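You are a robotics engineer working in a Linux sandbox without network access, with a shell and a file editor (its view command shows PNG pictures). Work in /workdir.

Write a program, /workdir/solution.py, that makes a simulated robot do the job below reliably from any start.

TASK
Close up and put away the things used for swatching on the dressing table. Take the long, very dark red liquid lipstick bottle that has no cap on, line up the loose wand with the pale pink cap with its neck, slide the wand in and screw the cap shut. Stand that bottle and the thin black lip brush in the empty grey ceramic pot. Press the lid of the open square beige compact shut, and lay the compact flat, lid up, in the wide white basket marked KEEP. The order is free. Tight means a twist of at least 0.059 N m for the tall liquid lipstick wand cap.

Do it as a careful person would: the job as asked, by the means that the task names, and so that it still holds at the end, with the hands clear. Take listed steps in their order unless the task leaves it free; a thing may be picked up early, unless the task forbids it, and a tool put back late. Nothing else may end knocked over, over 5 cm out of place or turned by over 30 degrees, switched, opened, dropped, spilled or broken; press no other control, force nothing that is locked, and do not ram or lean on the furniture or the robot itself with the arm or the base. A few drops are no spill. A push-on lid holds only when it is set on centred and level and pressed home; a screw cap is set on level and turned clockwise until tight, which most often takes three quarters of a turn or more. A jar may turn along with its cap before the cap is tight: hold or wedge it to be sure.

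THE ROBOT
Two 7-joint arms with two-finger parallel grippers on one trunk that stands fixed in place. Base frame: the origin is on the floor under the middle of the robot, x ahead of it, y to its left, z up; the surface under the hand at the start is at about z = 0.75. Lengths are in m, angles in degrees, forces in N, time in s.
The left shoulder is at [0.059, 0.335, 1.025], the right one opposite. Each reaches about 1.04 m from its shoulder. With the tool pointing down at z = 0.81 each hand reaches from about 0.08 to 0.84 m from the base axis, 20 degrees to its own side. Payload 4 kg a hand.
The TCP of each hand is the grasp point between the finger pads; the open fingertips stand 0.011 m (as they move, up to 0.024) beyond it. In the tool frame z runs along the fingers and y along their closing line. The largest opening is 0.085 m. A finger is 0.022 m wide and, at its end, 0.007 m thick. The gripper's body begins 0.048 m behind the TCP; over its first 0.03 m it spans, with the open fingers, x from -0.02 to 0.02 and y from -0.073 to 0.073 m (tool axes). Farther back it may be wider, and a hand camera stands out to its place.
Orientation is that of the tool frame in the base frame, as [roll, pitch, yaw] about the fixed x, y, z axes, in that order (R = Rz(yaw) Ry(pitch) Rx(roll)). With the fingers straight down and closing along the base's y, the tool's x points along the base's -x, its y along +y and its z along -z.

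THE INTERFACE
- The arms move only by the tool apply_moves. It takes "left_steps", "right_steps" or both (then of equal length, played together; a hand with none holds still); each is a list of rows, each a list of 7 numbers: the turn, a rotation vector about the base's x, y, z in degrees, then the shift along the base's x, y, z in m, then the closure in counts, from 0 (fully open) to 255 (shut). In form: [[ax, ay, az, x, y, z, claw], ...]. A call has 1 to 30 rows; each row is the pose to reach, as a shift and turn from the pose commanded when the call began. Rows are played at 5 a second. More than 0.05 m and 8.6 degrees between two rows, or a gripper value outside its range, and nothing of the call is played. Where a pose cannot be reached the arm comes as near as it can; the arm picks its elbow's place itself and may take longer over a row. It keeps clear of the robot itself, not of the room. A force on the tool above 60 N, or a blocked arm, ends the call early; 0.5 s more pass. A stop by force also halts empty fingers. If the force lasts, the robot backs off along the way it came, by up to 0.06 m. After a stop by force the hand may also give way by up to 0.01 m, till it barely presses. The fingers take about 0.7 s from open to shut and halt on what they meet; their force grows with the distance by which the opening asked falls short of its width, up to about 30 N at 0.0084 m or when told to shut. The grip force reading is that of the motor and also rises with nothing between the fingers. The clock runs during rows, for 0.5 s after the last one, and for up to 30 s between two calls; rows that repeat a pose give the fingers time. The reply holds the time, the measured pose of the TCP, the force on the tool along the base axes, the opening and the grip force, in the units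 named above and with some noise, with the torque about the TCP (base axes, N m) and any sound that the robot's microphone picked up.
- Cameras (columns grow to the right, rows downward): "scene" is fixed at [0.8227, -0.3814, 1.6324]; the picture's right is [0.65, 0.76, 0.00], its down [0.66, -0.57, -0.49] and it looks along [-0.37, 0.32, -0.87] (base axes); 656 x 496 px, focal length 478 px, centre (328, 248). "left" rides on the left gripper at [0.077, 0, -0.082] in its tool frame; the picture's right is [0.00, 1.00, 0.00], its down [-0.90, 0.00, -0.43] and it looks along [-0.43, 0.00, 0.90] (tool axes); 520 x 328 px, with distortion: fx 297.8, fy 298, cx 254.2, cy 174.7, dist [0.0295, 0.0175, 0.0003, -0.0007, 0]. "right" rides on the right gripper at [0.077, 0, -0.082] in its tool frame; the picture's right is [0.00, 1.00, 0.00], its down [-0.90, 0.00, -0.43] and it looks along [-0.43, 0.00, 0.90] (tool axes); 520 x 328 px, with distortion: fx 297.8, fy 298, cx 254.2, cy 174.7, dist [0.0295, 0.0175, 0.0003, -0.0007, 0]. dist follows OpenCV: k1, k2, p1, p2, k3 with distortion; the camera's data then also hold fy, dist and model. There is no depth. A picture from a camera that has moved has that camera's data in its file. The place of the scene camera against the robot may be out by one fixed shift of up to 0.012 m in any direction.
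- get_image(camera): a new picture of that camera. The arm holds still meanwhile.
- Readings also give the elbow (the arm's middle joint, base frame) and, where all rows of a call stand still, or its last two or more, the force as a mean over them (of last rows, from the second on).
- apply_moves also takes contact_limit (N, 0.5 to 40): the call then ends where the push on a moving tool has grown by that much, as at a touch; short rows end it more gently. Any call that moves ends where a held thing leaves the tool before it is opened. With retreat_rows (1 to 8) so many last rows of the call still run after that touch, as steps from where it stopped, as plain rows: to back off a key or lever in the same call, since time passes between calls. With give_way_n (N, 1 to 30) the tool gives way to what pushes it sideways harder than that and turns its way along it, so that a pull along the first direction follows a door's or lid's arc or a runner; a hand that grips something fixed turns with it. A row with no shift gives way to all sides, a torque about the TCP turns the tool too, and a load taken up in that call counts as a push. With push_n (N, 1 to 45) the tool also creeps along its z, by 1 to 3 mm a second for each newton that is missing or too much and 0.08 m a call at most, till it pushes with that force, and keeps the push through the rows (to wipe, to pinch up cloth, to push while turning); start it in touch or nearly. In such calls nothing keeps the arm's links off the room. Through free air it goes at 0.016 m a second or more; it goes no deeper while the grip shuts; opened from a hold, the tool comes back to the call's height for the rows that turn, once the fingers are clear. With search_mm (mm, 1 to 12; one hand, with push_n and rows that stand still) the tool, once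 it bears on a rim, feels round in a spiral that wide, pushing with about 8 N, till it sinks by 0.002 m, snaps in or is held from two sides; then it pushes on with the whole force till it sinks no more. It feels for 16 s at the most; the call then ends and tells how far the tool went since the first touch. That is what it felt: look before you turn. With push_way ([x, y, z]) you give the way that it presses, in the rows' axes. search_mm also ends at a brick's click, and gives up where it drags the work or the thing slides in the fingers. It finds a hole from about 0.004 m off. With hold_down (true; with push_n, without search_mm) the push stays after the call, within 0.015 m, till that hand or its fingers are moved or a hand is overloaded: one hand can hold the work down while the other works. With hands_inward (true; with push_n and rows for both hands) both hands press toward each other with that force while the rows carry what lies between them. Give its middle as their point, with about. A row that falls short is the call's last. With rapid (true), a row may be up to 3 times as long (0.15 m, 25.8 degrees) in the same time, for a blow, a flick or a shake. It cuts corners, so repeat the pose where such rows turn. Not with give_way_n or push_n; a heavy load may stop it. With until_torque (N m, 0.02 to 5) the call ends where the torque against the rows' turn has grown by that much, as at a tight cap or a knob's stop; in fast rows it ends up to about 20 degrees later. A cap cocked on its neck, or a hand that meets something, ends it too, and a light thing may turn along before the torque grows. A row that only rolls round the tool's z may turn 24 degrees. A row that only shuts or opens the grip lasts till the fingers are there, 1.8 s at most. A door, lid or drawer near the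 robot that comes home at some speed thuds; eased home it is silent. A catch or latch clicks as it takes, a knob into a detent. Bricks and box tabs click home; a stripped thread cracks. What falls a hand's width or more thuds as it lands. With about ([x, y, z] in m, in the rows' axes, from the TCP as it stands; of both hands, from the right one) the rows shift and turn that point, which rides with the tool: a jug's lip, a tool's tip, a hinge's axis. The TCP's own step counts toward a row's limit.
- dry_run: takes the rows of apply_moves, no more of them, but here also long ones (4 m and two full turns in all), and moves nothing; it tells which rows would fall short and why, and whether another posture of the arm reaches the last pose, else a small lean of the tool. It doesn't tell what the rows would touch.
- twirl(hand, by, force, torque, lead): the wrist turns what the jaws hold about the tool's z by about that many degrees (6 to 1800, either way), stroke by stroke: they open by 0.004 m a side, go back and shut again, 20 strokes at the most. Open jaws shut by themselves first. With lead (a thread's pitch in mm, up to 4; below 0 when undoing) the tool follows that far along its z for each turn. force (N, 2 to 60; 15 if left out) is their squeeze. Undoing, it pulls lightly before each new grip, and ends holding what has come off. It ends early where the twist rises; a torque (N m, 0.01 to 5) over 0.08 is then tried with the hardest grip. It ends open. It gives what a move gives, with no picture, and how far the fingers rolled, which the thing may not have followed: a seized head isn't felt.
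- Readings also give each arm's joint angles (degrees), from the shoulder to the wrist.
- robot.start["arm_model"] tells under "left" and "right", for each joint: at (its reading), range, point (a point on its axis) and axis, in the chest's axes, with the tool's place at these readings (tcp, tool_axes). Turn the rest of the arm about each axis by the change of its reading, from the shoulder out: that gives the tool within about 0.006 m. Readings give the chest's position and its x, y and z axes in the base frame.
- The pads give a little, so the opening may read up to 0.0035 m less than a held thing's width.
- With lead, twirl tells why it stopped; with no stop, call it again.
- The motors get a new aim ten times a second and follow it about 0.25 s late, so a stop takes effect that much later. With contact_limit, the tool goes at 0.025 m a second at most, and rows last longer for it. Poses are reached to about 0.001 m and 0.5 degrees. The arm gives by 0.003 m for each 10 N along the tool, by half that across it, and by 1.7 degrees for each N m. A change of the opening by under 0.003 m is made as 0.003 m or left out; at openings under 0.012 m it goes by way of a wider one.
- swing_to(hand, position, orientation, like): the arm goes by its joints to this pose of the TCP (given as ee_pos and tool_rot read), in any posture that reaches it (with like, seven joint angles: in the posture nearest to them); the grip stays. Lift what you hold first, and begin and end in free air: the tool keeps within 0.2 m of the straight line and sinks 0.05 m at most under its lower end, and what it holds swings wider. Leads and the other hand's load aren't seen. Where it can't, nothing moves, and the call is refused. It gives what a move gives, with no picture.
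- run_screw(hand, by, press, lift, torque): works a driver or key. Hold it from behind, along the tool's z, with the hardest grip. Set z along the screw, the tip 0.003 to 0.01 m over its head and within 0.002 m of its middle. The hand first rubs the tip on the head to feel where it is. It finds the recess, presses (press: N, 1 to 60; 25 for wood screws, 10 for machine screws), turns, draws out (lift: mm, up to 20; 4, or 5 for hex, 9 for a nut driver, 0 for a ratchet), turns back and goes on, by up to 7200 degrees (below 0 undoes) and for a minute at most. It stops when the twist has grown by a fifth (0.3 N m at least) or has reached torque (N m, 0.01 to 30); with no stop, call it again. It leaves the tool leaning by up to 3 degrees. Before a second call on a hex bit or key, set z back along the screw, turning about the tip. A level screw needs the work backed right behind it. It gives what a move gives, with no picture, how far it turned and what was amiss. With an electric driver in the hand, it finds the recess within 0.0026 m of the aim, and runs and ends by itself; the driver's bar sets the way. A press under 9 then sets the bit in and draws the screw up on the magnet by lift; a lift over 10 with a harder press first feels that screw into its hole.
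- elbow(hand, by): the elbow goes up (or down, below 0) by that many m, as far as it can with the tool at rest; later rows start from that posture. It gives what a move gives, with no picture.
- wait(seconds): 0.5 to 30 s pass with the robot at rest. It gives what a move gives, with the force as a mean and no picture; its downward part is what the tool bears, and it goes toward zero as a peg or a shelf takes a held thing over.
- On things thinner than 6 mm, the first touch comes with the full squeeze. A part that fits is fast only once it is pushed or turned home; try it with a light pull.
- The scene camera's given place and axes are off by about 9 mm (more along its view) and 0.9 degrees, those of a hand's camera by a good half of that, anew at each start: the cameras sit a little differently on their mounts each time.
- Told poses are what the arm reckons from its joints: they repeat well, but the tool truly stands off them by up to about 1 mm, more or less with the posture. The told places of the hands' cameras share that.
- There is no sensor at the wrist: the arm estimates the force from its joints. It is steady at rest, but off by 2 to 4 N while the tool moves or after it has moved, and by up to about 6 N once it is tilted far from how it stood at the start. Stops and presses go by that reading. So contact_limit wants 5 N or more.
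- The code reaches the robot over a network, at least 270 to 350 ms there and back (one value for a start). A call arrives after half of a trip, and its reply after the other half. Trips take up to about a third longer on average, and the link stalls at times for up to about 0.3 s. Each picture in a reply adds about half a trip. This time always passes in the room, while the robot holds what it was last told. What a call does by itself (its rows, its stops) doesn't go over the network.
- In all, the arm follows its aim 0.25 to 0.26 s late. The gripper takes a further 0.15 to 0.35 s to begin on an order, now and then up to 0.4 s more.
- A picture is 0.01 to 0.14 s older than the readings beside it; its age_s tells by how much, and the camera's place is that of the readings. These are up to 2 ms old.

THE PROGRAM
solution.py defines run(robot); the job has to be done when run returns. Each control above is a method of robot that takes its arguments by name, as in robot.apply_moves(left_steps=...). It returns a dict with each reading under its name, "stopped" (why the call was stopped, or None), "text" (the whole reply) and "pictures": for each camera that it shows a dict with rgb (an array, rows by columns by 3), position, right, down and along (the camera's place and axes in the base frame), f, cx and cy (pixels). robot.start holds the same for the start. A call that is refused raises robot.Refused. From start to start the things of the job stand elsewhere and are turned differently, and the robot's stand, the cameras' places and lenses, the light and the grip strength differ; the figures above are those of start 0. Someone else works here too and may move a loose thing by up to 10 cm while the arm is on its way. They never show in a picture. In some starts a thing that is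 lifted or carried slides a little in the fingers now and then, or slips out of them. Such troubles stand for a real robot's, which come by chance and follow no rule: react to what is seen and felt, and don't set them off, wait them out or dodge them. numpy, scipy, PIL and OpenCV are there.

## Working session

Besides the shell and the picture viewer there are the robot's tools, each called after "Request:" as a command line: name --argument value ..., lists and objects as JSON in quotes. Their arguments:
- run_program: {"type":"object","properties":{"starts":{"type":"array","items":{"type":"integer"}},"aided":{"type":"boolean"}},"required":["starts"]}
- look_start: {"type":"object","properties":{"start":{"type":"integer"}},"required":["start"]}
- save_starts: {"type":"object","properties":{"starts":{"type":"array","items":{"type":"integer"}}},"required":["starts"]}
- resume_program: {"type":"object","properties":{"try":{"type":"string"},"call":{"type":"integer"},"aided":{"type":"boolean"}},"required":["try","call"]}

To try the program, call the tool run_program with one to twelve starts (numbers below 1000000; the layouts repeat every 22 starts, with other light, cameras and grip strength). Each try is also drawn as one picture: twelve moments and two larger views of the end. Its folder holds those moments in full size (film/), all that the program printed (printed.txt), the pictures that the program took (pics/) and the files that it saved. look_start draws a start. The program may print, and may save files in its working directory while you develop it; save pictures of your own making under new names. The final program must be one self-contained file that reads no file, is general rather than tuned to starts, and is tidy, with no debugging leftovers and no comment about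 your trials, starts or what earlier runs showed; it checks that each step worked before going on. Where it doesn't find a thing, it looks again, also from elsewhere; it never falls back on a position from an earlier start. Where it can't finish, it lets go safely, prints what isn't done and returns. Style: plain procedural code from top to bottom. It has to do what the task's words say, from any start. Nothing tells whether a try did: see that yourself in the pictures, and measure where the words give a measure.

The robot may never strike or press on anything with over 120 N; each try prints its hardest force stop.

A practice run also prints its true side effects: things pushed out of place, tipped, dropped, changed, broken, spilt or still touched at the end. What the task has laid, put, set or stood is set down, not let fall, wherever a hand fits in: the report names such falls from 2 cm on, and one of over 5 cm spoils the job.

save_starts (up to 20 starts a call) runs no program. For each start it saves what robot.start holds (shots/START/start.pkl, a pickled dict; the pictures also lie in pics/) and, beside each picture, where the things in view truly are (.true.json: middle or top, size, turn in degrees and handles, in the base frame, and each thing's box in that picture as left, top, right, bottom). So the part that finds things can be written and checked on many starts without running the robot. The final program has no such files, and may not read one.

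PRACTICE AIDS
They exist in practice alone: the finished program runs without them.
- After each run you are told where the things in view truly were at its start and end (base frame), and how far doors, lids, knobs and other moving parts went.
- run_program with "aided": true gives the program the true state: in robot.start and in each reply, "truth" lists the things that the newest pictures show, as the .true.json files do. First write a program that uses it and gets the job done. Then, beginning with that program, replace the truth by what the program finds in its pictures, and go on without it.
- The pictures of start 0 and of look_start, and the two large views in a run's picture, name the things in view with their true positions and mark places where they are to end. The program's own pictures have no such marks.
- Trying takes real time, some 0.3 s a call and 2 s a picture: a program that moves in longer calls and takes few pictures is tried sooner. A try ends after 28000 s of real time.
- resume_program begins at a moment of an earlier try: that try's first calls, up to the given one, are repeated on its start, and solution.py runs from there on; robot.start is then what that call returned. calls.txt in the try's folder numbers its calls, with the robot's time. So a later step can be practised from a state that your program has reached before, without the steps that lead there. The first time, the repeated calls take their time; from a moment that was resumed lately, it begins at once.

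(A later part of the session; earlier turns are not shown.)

Request:
run_program --starts '[210,220,221,222,223,224,225,226,227,228,229,230]'

```text
start 210: the program ran to its end; ended at 553 s after 234 calls; force stops 0; side effects: none; picture: runs/036_start210/film.png
truly, at the start (base frame, m): lip brush middle [0.353, -0.18, 0.753], turned -90.0 degrees; brush pot top [0.708, -0.121, 0.754], turned 70.0 degrees; tall liquid lipstick middle [0.384, 0.15, 0.758], turned -90.0 degrees; blush compact lid middle [0.435, -0.097, 0.793], turned to 80.0 degrees (shut 0.0, open 135.0); blush compact middle [0.458, -0.075, 0.754], turned 134.0 degrees; keep basket top [0.6, 0.115, 0.752], turned 7.0 degrees; keep basket middle [0.6, 0.115, 0.778], turned 7.0 degrees; brush pot middle [0.708, -0.121, 0.792], turned 70.0 degrees; cooler door middle [0.737, -0.315, 0.88], turned to 0.0 degrees (shut 0.0, open 115.0); tall liquid lipstick wand cap middle [0.435, 0.29, 0.758], turned -90.0 degrees; round liquid lipstick wand cap middle [0.61, 0.432, 0.758], turned -139.0 degrees; desk calendar middle [0.82, -0.155, 0.785], turned -90.0 degrees; parcel scale tare button middle [0.779, -0.03, 0.769], slid to -0.0 (shut 0.0, open 0.002); swatch tile middle [0.735, 0.343, 0.753], turned 0.0 degrees; round liquid lipstick middle [0.596, 0.449, 0.758], turned -139.0 degrees; cosmetics cooler middle [0.855, -0.315, 0.875], turned -90.0 degrees
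truly, at the end (base frame, m): lip brush middle [0.72, -0.123, 0.817], turned -9.0 degrees; brush pot top [0.707, -0.118, 0.754], turned 69.0 degrees; tall liquid lipstick middle [0.703, -0.112, 0.8], turned 96.0 degrees; blush compact lid middle [0.601, 0.114, 0.764], turned to -0.0 degrees (shut 0.0, open 135.0); blush compact middle [0.601, 0.114, 0.757], turned -172.0 degrees; keep basket top [0.6, 0.115, 0.752], turned 8.0 degrees; cooler door middle [0.737, -0.315, 0.88], turned to 0.0 degrees (shut 0.0, open 115.0); keep basket middle [0.6, 0.115, 0.778], turned 8.0 degrees; tall liquid lipstick wand cap middle [0.703, -0.112, 0.813], turned -1.0 degrees; brush pot middle [0.707, -0.118, 0.792], turned 69.0 degrees
truly, parts that move: blush compact lid turns from 0 (shut) to 135 (open) degrees: 80 at the start, -0 to 80 on the way, -0 at the end; cooler door turns from 0 (shut) to 115 (open) degrees: 0 at the start, 0 to 0 on the way, 0 at the end; parcel scale tare button slides from 0 (shut) to 2 (open) mm: -0 at the start, -0 to -0 on the way, -0 at the end
Done.

start 220: the program ran to its end; ended at 498 s after 229 calls; force stops 0; side effects: none; picture: runs/036_start220/film.png
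truly, at the start (base frame, m): lip brush middle [0.403, -0.23, 0.753], turned -90.0 degrees; brush pot top [0.732, -0.295, 0.754], turned 94.0 degrees; tall liquid lipstick middle [0.434, 0.1, 0.758], turned -90.0 degrees; blush compact lid middle [0.584, 0.016, 0.793], turned to 80.0 degrees (shut 0.0, open 135.0); blush compact middle [0.553, 0.01, 0.754], turned -78.0 degrees; keep basket top [0.698, 0.1, 0.752], turned -90.0 degrees; tall liquid lipstick wand cap middle [0.485, 0.24, 0.758], turned -90.0 degrees; keep basket middle [0.698, 0.1, 0.778], turned -90.0 degrees; round liquid lipstick wand cap middle [0.66, 0.382, 0.758], turned -139.0 degrees; round liquid lipstick middle [0.646, 0.399, 0.758], turned -139.0 degrees; lipstick carton flap middle [0.659, 0.498, 0.832], turned to -0.0 degrees (shut 0.0, open 170.0); lipstick carton flap middle [0.686, 0.5, 0.832], turned to -0.0 degrees (shut 0.0, open 170.0); swatch tile middle [0.785, 0.293, 0.753], turned 0.0 degrees; lipstick carton middle [0.659, 0.498, 0.792], turned -86.0 degrees; clear-topped lipstick cap middle [0.65, 0.52, 0.803], turned -86.0 degrees; lipstick twist barrel middle [0.65, 0.52, 0.8], turned to -0.0 degrees (shut 0.0, open 360.0)
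truly, at the end (base frame, m): lip brush middle [0.74, -0.307, 0.818], turned 62.0 degrees; tall liquid lipstick middle [0.727, -0.288, 0.8], turned 52.0 degrees; blush compact lid middle [0.68, 0.138, 0.764], turned to -0.0 degrees (shut 0.0, open 135.0); blush compact middle [0.68, 0.138, 0.757], turned -91.0 degrees; keep basket top [0.698, 0.1, 0.752], turned -90.0 degrees; lipstick carton flap middle [0.659, 0.498, 0.832], turned to -0.0 degrees (shut 0.0, open 170.0); round liquid lipstick middle [0.646, 0.399, 0.758], turned -139.0 degrees; clear-topped lipstick cap middle [0.65, 0.52, 0.803], turned -86.0 degrees; lipstick carton flap middle [0.686, 0.5, 0.832], turned to -0.0 degrees (shut 0.0, open 170.0); lipstick carton middle [0.659, 0.498, 0.792], turned -86.0 degrees; clear-topped lipstick cap middle [0.646, 0.561, 0.803], turned -86.0 degrees; round liquid lipstick wand cap middle [0.66, 0.382, 0.758], turned -139.0 degrees; clear-topped lipstick cap middle [0.67, 0.541, 0.803], turned -90.0 degrees; tall liquid lipstick wand cap middle [0.727, -0.287, 0.814], turned -45.0 degrees; lipstick carton middle [0.686, 0.5, 0.792], turned -86.0 degrees; clear-topped lipstick cap middle [0.668, 0.559, 0.803], turned -91.0 degrees
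truly, parts that move: blush compact lid turns from 0 (shut) to 135 (open) degrees: 80 at the start, -0 to 80 on the way, -0 at the end; lipstick carton flap turns from 0 (shut) to 170 (open) degrees: -0 at the start, -0 to -0 on the way, -0 at the end; lipstick carton flap turns from 0 (shut) to 170 (open) degrees: -0 at the start, -0 to -0 on the way, -0 at the end; lipstick twist barrel turns from 0 (shut) to 360 (open) degrees: -0 at the start, -0 to -0 on the way, -0 at the end; lipstick twist barrel turns from 0 (shut) to 360 (open) degrees: -0 at the start, -0 to -0 on the way, -0 at the end; lipstick twist barrel turns from 0 (shut) to 360 (open) degrees: -0 at the start, -0 to -0 on the way, -0 at the end; cooler door turns from 0 (shut) to 115 (open) degrees: 0 at the start, 0 to 0 on the way, -0 at the end; parcel scale tare button slides from 0 (shut) to 2 (open) mm: -0 at the start, -0 to -0 on the way, -0 at the end
Done.

start 221: the program ran to its end; ended at 550 s after 233 calls; force stops 0; side effects: none; picture: runs/036_start221/film.png
truly, at the start (base frame, m): lip brush middle [0.353, -0.23, 0.753], turned -90.0 degrees; brush pot top [0.682, -0.093, 0.754], turned 76.0 degrees; tall liquid lipstick middle [0.384, 0.1, 0.758], turned -90.0 degrees; blush compact lid middle [0.345, -0.006, 0.793], turned to 80.0 degrees (shut 0.0, open 135.0); blush compact middle [0.362, 0.02, 0.754], turned 147.0 degrees; keep basket top [0.588, 0.097, 0.752], turned -6.0 degrees; brush pot middle [0.682, -0.093, 0.792], turned 76.0 degrees; tall liquid lipstick wand cap middle [0.435, 0.24, 0.758], turned -90.0 degrees; keep basket middle [0.588, 0.097, 0.778], turned -6.0 degrees; cooler door middle [0.737, -0.365, 0.88], turned to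 0.0 degrees (shut 0.0, open 115.0); round liquid lipstick wand cap middle [0.61, 0.382, 0.758], turned -139.0 degrees; round liquid lipstick middle [0.596, 0.399, 0.758], turned -139.0 degrees; lipstick carton flap middle [0.609, 0.498, 0.832], turned to -0.0 degrees (shut 0.0, open 170.0); parcel scale tare button middle [0.779, -0.08, 0.769], slid to -0.0 (shut 0.0, open 0.002); lipstick carton flap middle [0.636, 0.5, 0.832], turned to -0.0 degrees (shut 0.0, open 170.0); swatch tile middle [0.735, 0.293, 0.753], turned 0.0 degrees
truly, at the end (base frame, m): lip brush middle [0.669, -0.094, 0.817], turned 90.0 degrees; blush compact lid middle [0.583, 0.1, 0.764], turned to -0.0 degrees (shut 0.0, open 135.0); blush compact middle [0.583, 0.1, 0.757], turned -95.0 degrees; keep basket top [0.588, 0.097, 0.752], turned -6.0 degrees; cooler door middle [0.737, -0.365, 0.88], turned to 0.0 degrees (shut 0.0, open 115.0); keep basket middle [0.588, 0.097, 0.778], turned -6.0 degrees; swatch tile middle [0.735, 0.293, 0.753], turned 0.0 degrees; tall liquid lipstick wand cap middle [0.678, -0.081, 0.813], turned -22.0 degrees; brush pot middle [0.682, -0.093, 0.792], turned 76.0 degrees
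truly, parts that move: blush compact lid turns from 0 (shut) to 135 (open) degrees: 80 at the start, -0 to 80 on the way, -0 at the end; cooler door turns from 0 (shut) to 115 (open) degrees: 0 at the start, 0 to 0 on the way, 0 at the end; lipstick carton flap turns from 0 (shut) to 170 (open) degrees: -0 at the start, -0 to -0 on the way, -0 at the end; parcel scale tare button slides from 0 (shut) to 2 (open) mm: -0 at the start, -0 to -0 on the way, -0 at the end; lipstick carton flap turns from 0 (shut) to 170 (open) degrees: -0 at the start, -0 to -0 on the way, -0 at the end; lipstick twist barrel turns from 0 (shut) to 360 (open) degrees: -0 at the start, -0 to -0 on the way, -0 at the end; make-up remover spray trigger turns from 0 (shut) to 20 (open) degrees: -0 at the start, -0 to -0 on the way, -0 at the end
Done.

start 222: the program ran to its end; ended at 495 s after 225 calls; force stops 0; side effects: none; picture: runs/036_start222/film.png
truly, at the start (base frame, m): lip brush middle [0.453, -0.23, 0.753], turned -90.0 degrees; brush pot top [0.77, -0.283, 0.754], turned -164.0 degrees; tall liquid lipstick middle [0.484, 0.1, 0.758], turned -90.0 degrees; blush compact lid middle [0.565, -0.023, 0.793], turned to 80.0 degrees (shut 0.0, open 135.0); blush compact middle [0.566, -0.054, 0.754], turned 2.0 degrees; keep basket top [0.748, 0.1, 0.752], turned -90.0 degrees; tall liquid lipstick wand cap middle [0.535, 0.24, 0.758], turned -90.0 degrees; brush pot middle [0.77, -0.283, 0.792], turned -164.0 degrees; cooler door middle [0.837, -0.365, 0.88], turned to 0.0 degrees (shut 0.0, open 115.0)
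truly, at the end (base frame, m): lip brush middle [0.776, -0.296, 0.818], turned 55.0 degrees; brush pot top [0.769, -0.282, 0.754], turned -163.0 degrees; tall liquid lipstick middle [0.766, -0.273, 0.8], turned 76.0 degrees; blush compact lid middle [0.764, 0.126, 0.764], turned to -0.0 degrees (shut 0.0, open 135.0); blush compact middle [0.764, 0.126, 0.757], turned 0.0 degrees; keep basket top [0.749, 0.1, 0.752], turned -90.0 degrees; lipstick carton flap middle [0.709, 0.498, 0.832], turned to -0.0 degrees (shut 0.0, open 170.0); round liquid lipstick middle [0.696, 0.399, 0.758], turned -139.0 degrees; clear-topped lipstick cap middle [0.7, 0.52, 0.803], turned -86.0 degrees; lipstick carton middle [0.709, 0.498, 0.792], turned -86.0 degrees; lipstick carton flap middle [0.736, 0.5, 0.832], turned to -0.0 degrees (shut 0.0, open 170.0); round liquid lipstick wand cap middle [0.71, 0.382, 0.758], turned -139.0 degrees; clear-topped lipstick cap middle [0.72, 0.541, 0.803], turned -90.0 degrees; tall liquid lipstick wand cap middle [0.766, -0.273, 0.813], turned -5.0 degrees; lipstick carton middle [0.736, 0.5, 0.792], turned -86.0 degrees; give away basket middle [0.53, 0.7, 0.778], turned -90.0 degrees
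truly, parts that move: blush compact lid turns from 0 (shut) to 135 (open) degrees: 80 at the start, -0 to 80 on the way, -0 at the end; cooler door turns from 0 (shut) to 115 (open) degrees: 0 at the start, 0 to 0 on the way, -0 at the end; lipstick carton flap turns from 0 (shut) to 170 (open) degrees: -0 at the start, -0 to -0 on the way, -0 at the end; lipstick carton flap turns from 0 (shut) to 170 (open) degrees: -0 at the start, -0 to -0 on the way, -0 at the end; lipstick twist barrel turns from 0 (shut) to 360 (open) degrees: -0 at the start, -0 to -0 on the way, -0 at the end; parcel scale tare button slides from 0 (shut) to 2 (open) mm: -0 at the start, -0 to -0 on the way, -0 at the end; lipstick carton flap turns from 0 (shut) to 170 (open) degrees: -0 at the start, -0 to -0 on the way, -0 at the end
Done.

start 223: the program ran to its end; ended at 540 s after 240 calls; force stops 0; side effects: none; picture: runs/036_start223/film.png
truly, at the start (base frame, m): lip brush middle [0.403, -0.28, 0.753], turned -90.0 degrees; brush pot top [0.618, -0.145, 0.754], turned 164.0 degrees; tall liquid lipstick middle [0.434, 0.05, 0.758], turned -90.0 degrees; blush compact lid middle [0.452, -0.03, 0.793], turned to 80.0 degrees (shut 0.0, open 135.0); blush compact middle [0.441, -0.059, 0.754], turned -20.0 degrees; keep basket top [0.658, 0.045, 0.752], turned 85.0 degrees; tall liquid lipstick wand cap middle [0.485, 0.19, 0.758], turned -90.0 degrees; keep basket middle [0.658, 0.045, 0.778], turned 85.0 degrees; brush pot middle [0.618, -0.145, 0.792], turned 164.0 degrees; round liquid lipstick wand cap middle [0.66, 0.332, 0.758], turned -139.0 degrees; round liquid lipstick middle [0.646, 0.349, 0.758], turned -139.0 degrees; cooler door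 middle [0.787, -0.415, 0.88], turned to 0.0 degrees (shut 0.0, open 115.0); swatch tile middle [0.785, 0.243, 0.753], turned 0.0 degrees; lipstick carton flap middle [0.659, 0.448, 0.832], turned to -0.0 degrees (shut 0.0, open 170.0); lipstick carton middle [0.659, 0.448, 0.792], turned -86.0 degrees; clear-topped lipstick cap middle [0.65, 0.47, 0.803], turned -86.0 degrees
truly, at the end (base frame, m): lip brush middle [0.604, -0.15, 0.818], turned 104.0 degrees; tall liquid lipstick middle [0.611, -0.136, 0.8], turned 147.0 degrees; blush compact lid middle [0.637, 0.069, 0.764], turned to -0.0 degrees (shut 0.0, open 135.0); blush compact middle [0.637, 0.069, 0.757], turned 86.0 degrees; keep basket top [0.658, 0.045, 0.752], turned 85.0 degrees; lipstick carton flap middle [0.659, 0.448, 0.832], turned to -0.0 degrees (shut 0.0, open 170.0); clear-topped lipstick cap middle [0.65, 0.47, 0.803], turned -86.0 degrees; clear-topped lipstick cap middle [0.649, 0.489, 0.803], turned -86.0 degrees; clear-topped lipstick cap middle [0.646, 0.511, 0.803], turned -86.0 degrees; lipstick carton middle [0.659, 0.448, 0.792], turned -86.0 degrees; round liquid lipstick middle [0.646, 0.349, 0.758], turned -139.0 degrees; clear-topped lipstick cap middle [0.67, 0.491, 0.803], turned -90.0 degrees; lipstick carton middle [0.686, 0.45, 0.792], turned -86.0 degrees; tall liquid lipstick wand cap middle [0.611, -0.136, 0.813], turned -18.0 degrees; round lip stain middle [0.651, 0.556, 0.801], turned 6.0 degrees; round liquid lipstick wand cap middle [0.66, 0.332, 0.758], turned -139.0 degrees
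truly, parts that move: blush compact lid turns from 0 (shut) to 135 (open) degrees: 80 at the start, -0 to 80 on the way, -0 at the end; cooler door turns from 0 (shut) to 115 (open) degrees: 0 at the start, 0 to 0 on the way, 0 at the end; lipstick carton flap turns from 0 (shut) to 170 (open) degrees: -0 at the start, -0 to -0 on the way, -0 at the end; lipstick carton flap turns from 0 (shut) to 170 (open) degrees: -0 at the start, -0 to -0 on the way, -0 at the end; lipstick carton flap turns from 0 (shut) to 170 (open) degrees: -0 at the start, -0 to -0 on the way, -0 at the end; parcel scale tare button slides from 0 (shut) to 2 (open) mm: -0 at the start, -0 to -0 on the way, -0 at the end
Done.

start 224: the program ran to its end; ended at 504 s after 231 calls; force stops 0; side effects: none; picture: runs/036_start224/film.png
truly, at the start (base frame, m): lip brush middle [0.453, -0.18, 0.753], turned -90.0 degrees; brush pot top [0.798, -0.109, 0.754], turned 162.0 degrees; tall liquid lipstick middle [0.484, 0.15, 0.758], turned -90.0 degrees; blush compact lid middle [0.507, -0.034, 0.793], turned to 80.0 degrees (shut 0.0, open 135.0); blush compact middle [0.502, -0.065, 0.754], turned -9.0 degrees; keep basket top [0.695, 0.093, 0.752], turned -98.0 degrees; tall liquid lipstick wand cap middle [0.535, 0.29, 0.758], turned -90.0 degrees; keep basket middle [0.695, 0.093, 0.778], turned -98.0 degrees; round liquid lipstick wand cap middle [0.71, 0.432, 0.758], turned -139.0 degrees; round liquid lipstick middle [0.695, 0.449, 0.758], turned -139.0 degrees
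truly, at the end (base frame, m): lip brush middle [0.783, -0.113, 0.818], turned 91.0 degrees; tall liquid lipstick middle [0.793, -0.103, 0.8], turned 71.0 degrees; blush compact lid middle [0.676, 0.136, 0.764], turned to -0.0 degrees (shut 0.0, open 135.0); blush compact middle [0.676, 0.136, 0.757], turned 82.0 degrees; keep basket top [0.696, 0.093, 0.752], turned -98.0 degrees; round liquid lipstick middle [0.695, 0.449, 0.758], turned -139.0 degrees; lipstick carton flap middle [0.709, 0.548, 0.832], turned to -0.0 degrees (shut 0.0, open 170.0); clear-topped lipstick cap middle [0.699, 0.57, 0.803], turned -86.0 degrees; round liquid lipstick wand cap middle [0.71, 0.432, 0.758], turned -139.0 degrees; lipstick carton middle [0.709, 0.548, 0.792], turned -86.0 degrees; lipstick carton flap middle [0.735, 0.55, 0.832], turned to -0.0 degrees (shut 0.0, open 170.0); clear-topped lipstick cap middle [0.699, 0.589, 0.803], turned -86.0 degrees; clear-topped lipstick cap middle [0.696, 0.611, 0.803], turned -86.0 degrees; clear-topped lipstick cap middle [0.72, 0.591, 0.803], turned -90.0 degrees; lipstick carton middle [0.735, 0.55, 0.792], turned -86.0 degrees; clear-topped lipstick cap middle [0.718, 0.609, 0.803], turned -91.0 degrees
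truly, parts that move: blush compact lid turns from 0 (shut) to 135 (open) degrees: 80 at the start, -0 to 80 on the way, -0 at the end; lipstick carton flap turns from 0 (shut) to 170 (open) degrees: -0 at the start, -0 to -0 on the way, -0 at the end; lipstick twist barrel turns from 0 (shut) to 360 (open) degrees: -0 at the start, -0 to -0 on the way, -0 at the end; lipstick carton flap turns from 0 (shut) to 170 (open) degrees: -0 at the start, -0 to -0 on the way, -0 at the end; parcel scale tare button slides from 0 (shut) to 2 (open) mm: -0 at the start, -0 to -0 on the way, -0 at the end; cooler door turns from 0 (shut) to 115 (open) degrees: 0 at the start, 0 to 0 on the way, 0 at the end; lipstick carton flap turns from 0 (shut) to 170 (open) degrees: -0 at the start, -0 to -0 on the way, -0 at the end
Done.

start 225: the program ran to its end; ended at 497 s after 216 calls; force stops 0; side effects: none; picture: runs/036_start225/film.png
truly, at the start (base frame, m): lip brush middle [0.453, -0.28, 0.753], turned -90.0 degrees; brush pot top [0.788, -0.206, 0.754], turned -114.0 degrees; tall liquid lipstick middle [0.484, 0.05, 0.758], turned -90.0 degrees; blush compact lid middle [0.579, -0.229, 0.793], turned to 80.0 degrees (shut 0.0, open 135.0); blush compact middle [0.595, -0.202, 0.754], turned 149.0 degrees; keep basket top [0.695, -0.024, 0.752], turned -12.0 degrees; tall liquid lipstick wand cap middle [0.535, 0.19, 0.758], turned -90.0 degrees; cooler door middle [0.837, -0.415, 0.88], turned to 0.0 degrees (shut 0.0, open 115.0); brush pot middle [0.788, -0.206, 0.792], turned -114.0 degrees; right unit top drawer middle [0.655, -0.34, 0.612], slid to 0.0 (shut 0.0, open 0.4); keep basket middle [0.695, -0.024, 0.778], turned -12.0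 degrees
truly, at the end (base frame, m): lip brush middle [0.801, -0.209, 0.817], turned 60.0 degrees; tall liquid lipstick middle [0.784, -0.197, 0.8], turned 54.0 degrees; blush compact lid middle [0.694, -0.021, 0.764], turned to -0.0 degrees (shut 0.0, open 135.0); blush compact middle [0.694, -0.021, 0.757], turned 78.0 degrees; keep basket top [0.696, -0.024, 0.752], turned -12.0 degrees; cooler door middle [0.837, -0.415, 0.88], turned to 0.0 degrees (shut 0.0, open 115.0); tall liquid lipstick wand cap middle [0.784, -0.197, 0.813], turned -32.0 degrees
truly, parts that move: blush compact lid turns from 0 (shut) to 135 (open) degrees: 80 at the start, -0 to 80 on the way, -0 at the end; cooler door turns from 0 (shut) to 115 (open) degrees: 0 at the start, 0 to 0 on the way, 0 at the end; right unit top drawer slides from 0 (shut) to 400 (open) mm: 0 at the start, 0 to 0 on the way, 0 at the end; lipstick carton flap turns from 0 (shut) to 170 (open) degrees: -0 at the start, -0 to -0 on the way, -0 at the end; lipstick carton flap turns from 0 (shut) to 170 (open) degrees: -0 at the start, -0 to -0 on the way, -0 at the end; parcel scale tare button slides from 0 (shut) to 2 (open) mm: -0 at the start, -0 to -0 on the way, -0 at the end
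Done.

start 226: the program ran to its end; ended at 486 s after 214 calls; force stops 0; side effects: none; picture: runs/036_start226/film.png
truly, at the start (base frame, m): lip brush middle [0.453, -0.28, 0.753], turned -90.0 degrees; brush pot top [0.737, -0.309, 0.754], turned 148.0 degrees; tall liquid lipstick middle [0.484, 0.05, 0.758], turned -90.0 degrees; blush compact lid middle [0.507, -0.126, 0.793], turned to 80.0 degrees (shut 0.0, open 135.0); blush compact middle [0.478, -0.115, 0.754], turned -111.0 degrees; keep basket top [0.663, 0.018, 0.752], turned 83.0 degrees; tall liquid lipstick wand cap middle [0.535, 0.19, 0.758], turned -90.0 degrees; keep basket middle [0.663, 0.018, 0.778], turned 83.0 degrees; round liquid lipstick wand cap middle [0.71, 0.332, 0.758], turned -139.0 degrees; round liquid lipstick middle [0.696, 0.349, 0.758], turned -139.0 degrees; brush pot middle [0.737, -0.309, 0.792], turned 148.0 degrees; swatch tile middle [0.835, 0.243, 0.753], turned 0.0 degrees; lipstick carton flap middle [0.709, 0.448, 0.832], turned to -0.0 degrees (shut 0.0, open 170.0); lipstick carton flap middle [0.736, 0.45, 0.832], turned to -0.0 degrees (shut 0.0, open 170.0); cooler door middle [0.837, -0.415, 0.88], turned to 0.0 degrees (shut 0.0, open 115.0)
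truly, at the end (base frame, m): lip brush middle [0.72, -0.311, 0.818], turned 54.0 degrees; tall liquid lipstick middle [0.73, -0.303, 0.8], turned 51.0 degrees; blush compact lid middle [0.649, 0.061, 0.764], turned to -0.0 degrees (shut 0.0, open 135.0); blush compact middle [0.649, 0.061, 0.757], turned -7.0 degrees; keep basket top [0.663, 0.018, 0.752], turned 83.0 degrees; lipstick carton flap middle [0.709, 0.448, 0.832], turned to -0.0 degrees (shut 0.0, open 170.0); clear-topped lipstick cap middle [0.7, 0.47, 0.803], turned -86.0 degrees; tall liquid lipstick wand cap middle [0.73, -0.303, 0.813], turned -42.0 degrees; clear-topped lipstick cap middle [0.699, 0.489, 0.803], turned -86.0 degrees; clear-topped lipstick cap middle [0.696, 0.511, 0.803], turned -86.0 degrees; lipstick carton middle [0.709, 0.448, 0.792], turned -86.0 degrees; lipstick carton flap middle [0.736, 0.45, 0.832], turned to -0.0 degrees (shut 0.0, open 170.0); round liquid lipstick middle [0.696, 0.349, 0.758], turned -139.0 degrees; give away basket middle [0.53, 0.65, 0.778], turned -90.0 degrees; clear-topped lipstick cap middle [0.72, 0.491, 0.803], turned -90.0 degrees; clear-topped lipstick cap middle [0.718, 0.509, 0.803], turned -91.0 degrees
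truly, parts that move: blush compact lid turns from 0 (shut) to 135 (open) degrees: 80 at the start, -0 to 80 on the way, -0 at the end; lipstick carton flap turns from 0 (shut) to 170 (open) degrees: -0 at the start, -0 to -0 on the way, -0 at the end; lipstick carton flap turns from 0 (shut) to 170 (open) degrees: -0 at the start, -0 to -0 on the way, -0 at the end; cooler door turns from 0 (shut) to 115 (open) degrees: 0 at the start, 0 to 0 on the way, 0 at the end; parcel scale tare button slides from 0 (shut) to 2 (open) mm: -0 at the start, -0 to -0 on the way, -0 at the end; lipstick carton flap turns from 0 (shut) to 170 (open) degrees: -0 at the start, -0 to -0 on the way, -0 at the end
Done.

start 227: the program ran to its end; ended at 504 s after 226 calls; force stops 0; side effects: none; picture: runs/036_start227/film.png
truly, at the start (base frame, m): lip brush middle [0.453, -0.23, 0.753], turned -90.0 degrees; brush pot top [0.698, -0.107, 0.754], turned 155.0 degrees; tall liquid lipstick middle [0.484, 0.1, 0.758], turned -90.0 degrees; blush compact lid middle [0.538, -0.011, 0.793], turned to 80.0 degrees (shut 0.0, open 135.0); blush compact middle [0.528, -0.04, 0.754], turned -20.0 degrees; keep basket top [0.748, 0.1, 0.752], turned -90.0 degrees; tall liquid lipstick wand cap middle [0.535, 0.24, 0.758], turned -90.0 degrees; round liquid lipstick middle [0.696, 0.399, 0.758], turned -139.0 degrees; round liquid lipstick wand cap middle [0.71, 0.382, 0.758], turned -139.0 degrees; keep basket middle [0.748, 0.1, 0.778], turned -90.0 degrees; lipstick carton flap middle [0.709, 0.498, 0.832], turned to -0.0 degrees (shut 0.0, open 170.0); lipstick carton flap middle [0.736, 0.5, 0.832], turned to -0.0 degrees (shut 0.0, open 170.0);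 lipstick carton middle [0.709, 0.498, 0.792], turned -86.0 degrees; clear-topped lipstick cap middle [0.7, 0.52, 0.803], turned -86.0 degrees; brush pot middle [0.698, -0.107, 0.792], turned 155.0 degrees; lipstick twist barrel middle [0.7, 0.52, 0.8], turned to -0.0 degrees (shut 0.0, open 360.0)
truly, at the end (base frame, m): lip brush middle [0.684, -0.112, 0.818], turned 59.0 degrees; brush pot top [0.697, -0.106, 0.754], turned 154.0 degrees; tall liquid lipstick middle [0.692, -0.099, 0.8], turned 69.0 degrees; blush compact lid middle [0.765, 0.143, 0.764], turned to -0.0 degrees (shut 0.0, open 135.0); blush compact middle [0.765, 0.143, 0.757], turned 0.0 degrees; keep basket top [0.748, 0.1, 0.752], turned -90.0 degrees; round liquid lipstick middle [0.696, 0.399, 0.758], turned -139.0 degrees; round liquid lipstick wand cap middle [0.71, 0.382, 0.758], turned -139.0 degrees; tall liquid lipstick wand cap middle [0.692, -0.099, 0.813], turned -58.0 degrees; lip stain basket middle [0.715, 0.6, 0.778], turned -86.0 degrees; cooler door middle [0.837, -0.365, 0.88], turned to 0.0 degrees (shut 0.0, open 115.0); brush pot middle [0.697, -0.106, 0.792], turned 154.0 degrees
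truly, parts that move: blush compact lid turns from 0 (shut) to 135 (open) degrees: 80 at the start, -0 to 80 on the way, -0 at the end; lipstick carton flap turns from 0 (shut) to 170 (open) degrees: -0 at the start, -0 to -0 on the way, -0 at the end; lipstick carton flap turns from 0 (shut) to 170 (open) degrees: -0 at the start, -0 to -0 on the way, -0 at the end; lipstick twist barrel turns from 0 (shut) to 360 (open) degrees: -0 at the start, -0 to -0 on the way, -0 at the end; lipstick twist barrel turns from 0 (shut) to 360 (open) degrees: -0 at the start, -0 to -0 on the way, -0 at the end; lipstick twist barrel turns from 0 (shut) to 360 (open) degrees: -0 at the start, -0 to -0 on the way, -0 at the end; cooler door turns from 0 (shut) to 115 (open) degrees: 0 at the start, 0 to 0 on the way, 0 at the end; parcel scale tare button slides from 0 (shut) to 2 (open) mm: -0 at the start, -0 to -0 on the way, -0 at the end
Done.

start 228: the program ran to its end; ended at 525 s after 233 calls; force stops 0; side effects: none; picture: runs/036_start228/film.png
truly, at the start (base frame, m): lip brush middle [0.353, -0.18, 0.753], turned -90.0 degrees; brush pot top [0.7, -0.098, 0.754], turned -92.0 degrees; tall liquid lipstick middle [0.384, 0.15, 0.758], turned -90.0 degrees; blush compact lid middle [0.478, -0.177, 0.793], turned to 80.0 degrees (shut 0.0, open 135.0); blush compact middle [0.474, -0.208, 0.754], turned -7.0 degrees; keep basket top [0.601, 0.103, 0.752], turned 112.0 degrees; keep basket middle [0.601, 0.103, 0.778], turned 112.0 degrees; cooler door middle [0.737, -0.315, 0.88], turned to 0.0 degrees (shut 0.0, open 115.0); tall liquid lipstick wand cap middle [0.435, 0.29, 0.758], turned -90.0 degrees; brush pot middle [0.7,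 -0.098, 0.792], turned -92.0 degrees; round liquid lipstick wand cap middle [0.61, 0.432, 0.758], turned -139.0 degrees; swatch tile middle [0.735, 0.343, 0.753], turned 0.0 degrees; round liquid lipstick middle [0.596, 0.449, 0.758], turned -139.0 degrees; right unit top drawer middle [0.555, -0.24, 0.612], slid to 0.0 (shut 0.0, open 0.4); desk calendar middle [0.82, -0.155, 0.785], turned -90.0 degrees; lipstick carton flap middle [0.609, 0.548, 0.832], turned to -0.0 degrees (shut 0.0, open 170.0)
truly, at the end (base frame, m): lip brush middle [0.709, -0.088, 0.817], turned 79.0 degrees; tall liquid lipstick middle [0.696, -0.089, 0.8], turned 83.0 degrees; blush compact lid middle [0.598, 0.103, 0.764], turned to -0.0 degrees (shut 0.0, open 135.0); blush compact middle [0.598, 0.103, 0.757], turned -68.0 degrees; keep basket top [0.601, 0.103, 0.752], turned 112.0 degrees; lipstick carton flap middle [0.609, 0.548, 0.832], turned to -0.0 degrees (shut 0.0, open 170.0); round liquid lipstick middle [0.596, 0.449, 0.758], turned -139.0 degrees; round liquid lipstick wand cap middle [0.61, 0.432, 0.758], turned -139.0 degrees; lipstick carton flap middle [0.636, 0.55, 0.832], turned to -0.0 degrees (shut 0.0, open 170.0); clear-topped lipstick cap middle [0.6, 0.57, 0.803], turned -86.0 degrees; lipstick carton middle [0.609, 0.548, 0.792], turned -86.0 degrees; clear-topped lipstick cap middle [0.599, 0.589, 0.803], turned -86.0 degrees; lipstick carton middle [0.636, 0.55, 0.792], turned -86.0 degrees; clear-topped lipstick cap middle [0.596, 0.611, 0.803], turned -86.0 degrees; clear-topped lipstick cap middle [0.62, 0.591, 0.803], turned -90.0 degrees; clear-topped lipstick cap middle [0.618, 0.609, 0.803], turned -91.0 degrees
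truly, parts that move: blush compact lid turns from 0 (shut) to 135 (open) degrees: 80 at the start, -0 to 80 on the way, -0 at the end; cooler door turns from 0 (shut) to 115 (open) degrees: 0 at the start, 0 to 0 on the way, 0 at the end; right unit top drawer slides from 0 (shut) to 400 (open) mm: 0 at the start, 0 to 0 on the way, 0 at the end; lipstick carton flap turns from 0 (shut) to 170 (open) degrees: -0 at the start, -0 to -0 on the way, -0 at the end; lipstick carton flap turns from 0 (shut) to 170 (open) degrees: -0 at the start, -0 to -0 on the way, -0 at the end; lipstick carton flap turns from 0 (shut) to 170 (open) degrees: -0 at the start, -0 to -0 on the way, -0 at the end; make-up remover spray trigger turns from 0 (shut) to 20 (open) degrees: -0 at the start, -0 to -0 on the way, -0 at the end; parcel scale tare button slides from 0 (shut) to 2 (open) mm: -0 at the start, -0 to -0 on the way, -0 at the end
Done.

start 229: the program ran to its end; ended at 532 s after 230 calls; force stops 0; side effects: none; picture: runs/036_start229/film.png
truly, at the start (base frame, m): lip brush middle [0.353, -0.23, 0.753], turned -90.0 degrees; tall liquid lipstick middle [0.384, 0.1, 0.758], turned -90.0 degrees; blush compact lid middle [0.369, -0.034, 0.793], turned to 80.0 degrees (shut 0.0, open 135.0); blush compact middle [0.341, -0.02, 0.754], turned -117.0 degrees; keep basket top [0.648, 0.1, 0.752], turned -90.0 degrees; brush pot middle [0.598, -0.114, 0.792], turned -7.0 degrees; tall liquid lipstick wand cap middle [0.435, 0.24, 0.758], turned -90.0 degrees; cooler door middle [0.737, -0.365, 0.88], turned to 0.0 degrees (shut 0.0, open 115.0); round liquid lipstick wand cap middle [0.61, 0.382, 0.758], turned -139.0 degrees; round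 liquid lipstick middle [0.596, 0.399, 0.758], turned -139.0 degrees; keep basket middle [0.648, 0.1, 0.778], turned -90.0 degrees; lipstick carton flap middle [0.609, 0.498, 0.832], turned to -0.0 degrees (shut 0.0, open 170.0); lipstick carton flap middle [0.636, 0.5, 0.832], turned to -0.0 degrees (shut 0.0, open 170.0); lipstick carton middle [0.609, 0.498, 0.792], turned -86.0 degrees; clear-topped lipstick cap middle [0.6, 0.52, 0.803], turned -86.0 degrees; swatch tile middle [0.735, 0.293, 0.753], turned 0.0 degrees
truly, at the end (base frame, m): lip brush middle [0.581, -0.109, 0.819], turned 100.0 degrees; tall liquid lipstick middle [0.594, -0.108, 0.8], turned 94.0 degrees; blush compact lid middle [0.647, 0.105, 0.764], turned to -0.0 degrees (shut 0.0, open 135.0); blush compact middle [0.647, 0.105, 0.757], turned -89.0 degrees; keep basket top [0.648, 0.1, 0.752], turned -90.0 degrees; cooler door middle [0.737, -0.365, 0.88], turned to 0.0 degrees (shut 0.0, open 115.0); tall liquid lipstick wand cap middle [0.594, -0.108, 0.813], turned -11.0 degrees; brush pot middle [0.597, -0.113, 0.792], turned -9.0 degrees; keep basket middle [0.648, 0.1, 0.778], turned -90.0 degrees
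truly, parts that move: blush compact lid turns from 0 (shut) to 135 (open) degrees: 80 at the start, -0 to 80 on the way, -0 at the end; cooler door turns from 0 (shut) to 115 (open) degrees: 0 at the start, 0 to 0 on the way, 0 at the end; lipstick carton flap turns from 0 (shut) to 170 (open) degrees: -0 at the start, -0 to -0 on the way, -0 at the end; lipstick carton flap turns from 0 (shut) to 170 (open) degrees: -0 at the start, -0 to -0 on the way, -0 at the end; lipstick twist barrel turns from 0 (shut) to 360 (open) degrees: -0 at the start, -0 to -0 on the way, -0 at the end; parcel scale tare button slides from 0 (shut) to 2 (open) mm: -0 at the start, -0 to -0 on the way, -0 at the end; make-up remover spray trigger turns from 0 (shut) to 20 (open) degrees: -0 at the start, -0 to -0 on the way, -0 at the end
Done.

start 230: the program ran to its end; ended at 561 s after 248 calls; force stops 0; side effects: none; picture: runs/036_start230/film.png
truly, at the start (base frame, m): lip brush middle [0.403, -0.23, 0.753], turned -90.0 degrees; brush pot top [0.689, -0.26, 0.754], turned -101.0 degrees; tall liquid lipstick middle [0.434, 0.1, 0.758], turned -90.0 degrees; blush compact lid middle [0.408, -0.059, 0.793], turned to 80.0 degrees (shut 0.0, open 135.0); blush compact middle [0.388, -0.083, 0.754], turned -39.0 degrees; keep basket top [0.643, 0.119, 0.752], turned -178.0 degrees; brush pot middle [0.689, -0.26, 0.792], turned -101.0 degrees; tall liquid lipstick wand cap middle [0.485, 0.24, 0.758], turned -90.0 degrees; cooler door middle [0.787, -0.365, 0.88], turned to 0.0 degrees (shut 0.0, open 115.0); keep basket middle [0.643, 0.119, 0.778], turned -178.0 degrees; right unit top drawer middle [0.605, -0.29, 0.612], slid to 0.0 (shut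 0.0, open 0.4); round liquid lipstick wand cap middle [0.66, 0.382, 0.758], turned -139.0 degrees; round liquid lipstick middle [0.645, 0.399, 0.758], turned -139.0 degrees; desk calendar middle [0.87, -0.205, 0.785], turned -90.0 degrees
truly, at the end (base frame, m): lip brush middle [0.672, -0.258, 0.817], turned 65.0 degrees; brush pot top [0.687, -0.256, 0.754], turned -107.0 degrees; tall liquid lipstick middle [0.685, -0.245, 0.8], turned 62.0 degrees; blush compact lid middle [0.64, 0.118, 0.764], turned to -0.0 degrees (shut 0.0, open 135.0); blush compact middle [0.64, 0.118, 0.757], turned -88.0 degrees; keep basket top [0.643, 0.119, 0.752], turned -178.0 degrees; lipstick carton flap middle [0.659, 0.498, 0.832], turned to -0.0 degrees (shut 0.0, open 170.0); round liquid lipstick middle [0.645, 0.399, 0.758], turned -139.0 degrees; lipstick carton flap middle [0.685, 0.5, 0.832], turned to -0.0 degrees (shut 0.0, open 170.0); tall liquid lipstick wand cap middle [0.685, -0.245, 0.813], turned 1.0 degrees; lipstick carton middle [0.659, 0.498, 0.792], turned -86.0 degrees; clear-topped lipstick cap middle [0.649, 0.539, 0.803], turned -86.0 degrees; clear-topped lipstick cap middle [0.646, 0.561, 0.803], turned -86.0 degrees; round liquid lipstick wand cap middle [0.66, 0.382, 0.758], turned -139.0 degrees; clear-topped lipstick cap middle [0.67, 0.541, 0.803], turned -90.0 degrees; lipstick carton middle [0.685, 0.5, 0.792], turned -86.0 degrees
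truly, parts that move: blush compact lid turns from 0 (shut) to 135 (open) degrees: 80 at the start, -0 to 80 on the way, -0 at the end; cooler door turns from 0 (shut) to 115 (open) degrees: 0 at the start, 0 to 0 on the way, 0 at the end; right unit top drawer slides from 0 (shut) to 400 (open) mm: 0 at the start, 0 to 0 on the way, 0 at the end; lipstick carton flap turns from 0 (shut) to 170 (open) degrees: -0 at the start, -0 to -0 on the way, -0 at the end; lipstick twist barrel turns from 0 (shut) to 360 (open) degrees: -0 at the start, -0 to -0 on the way, -0 at the end; lipstick carton flap turns from 0 (shut) to 170 (open) degrees: -0 at the start, -0 to -0 on the way, -0 at the end; parcel scale tare button slides from 0 (shut) to 2 (open) mm: -0 at the start, -0 to -0 on the way, -0 at the end; lipstick carton flap turns from 0 (shut) to 170 (open) degrees: -0 at the start, -0 to -0 on the way, -0 at the end
Done.
```

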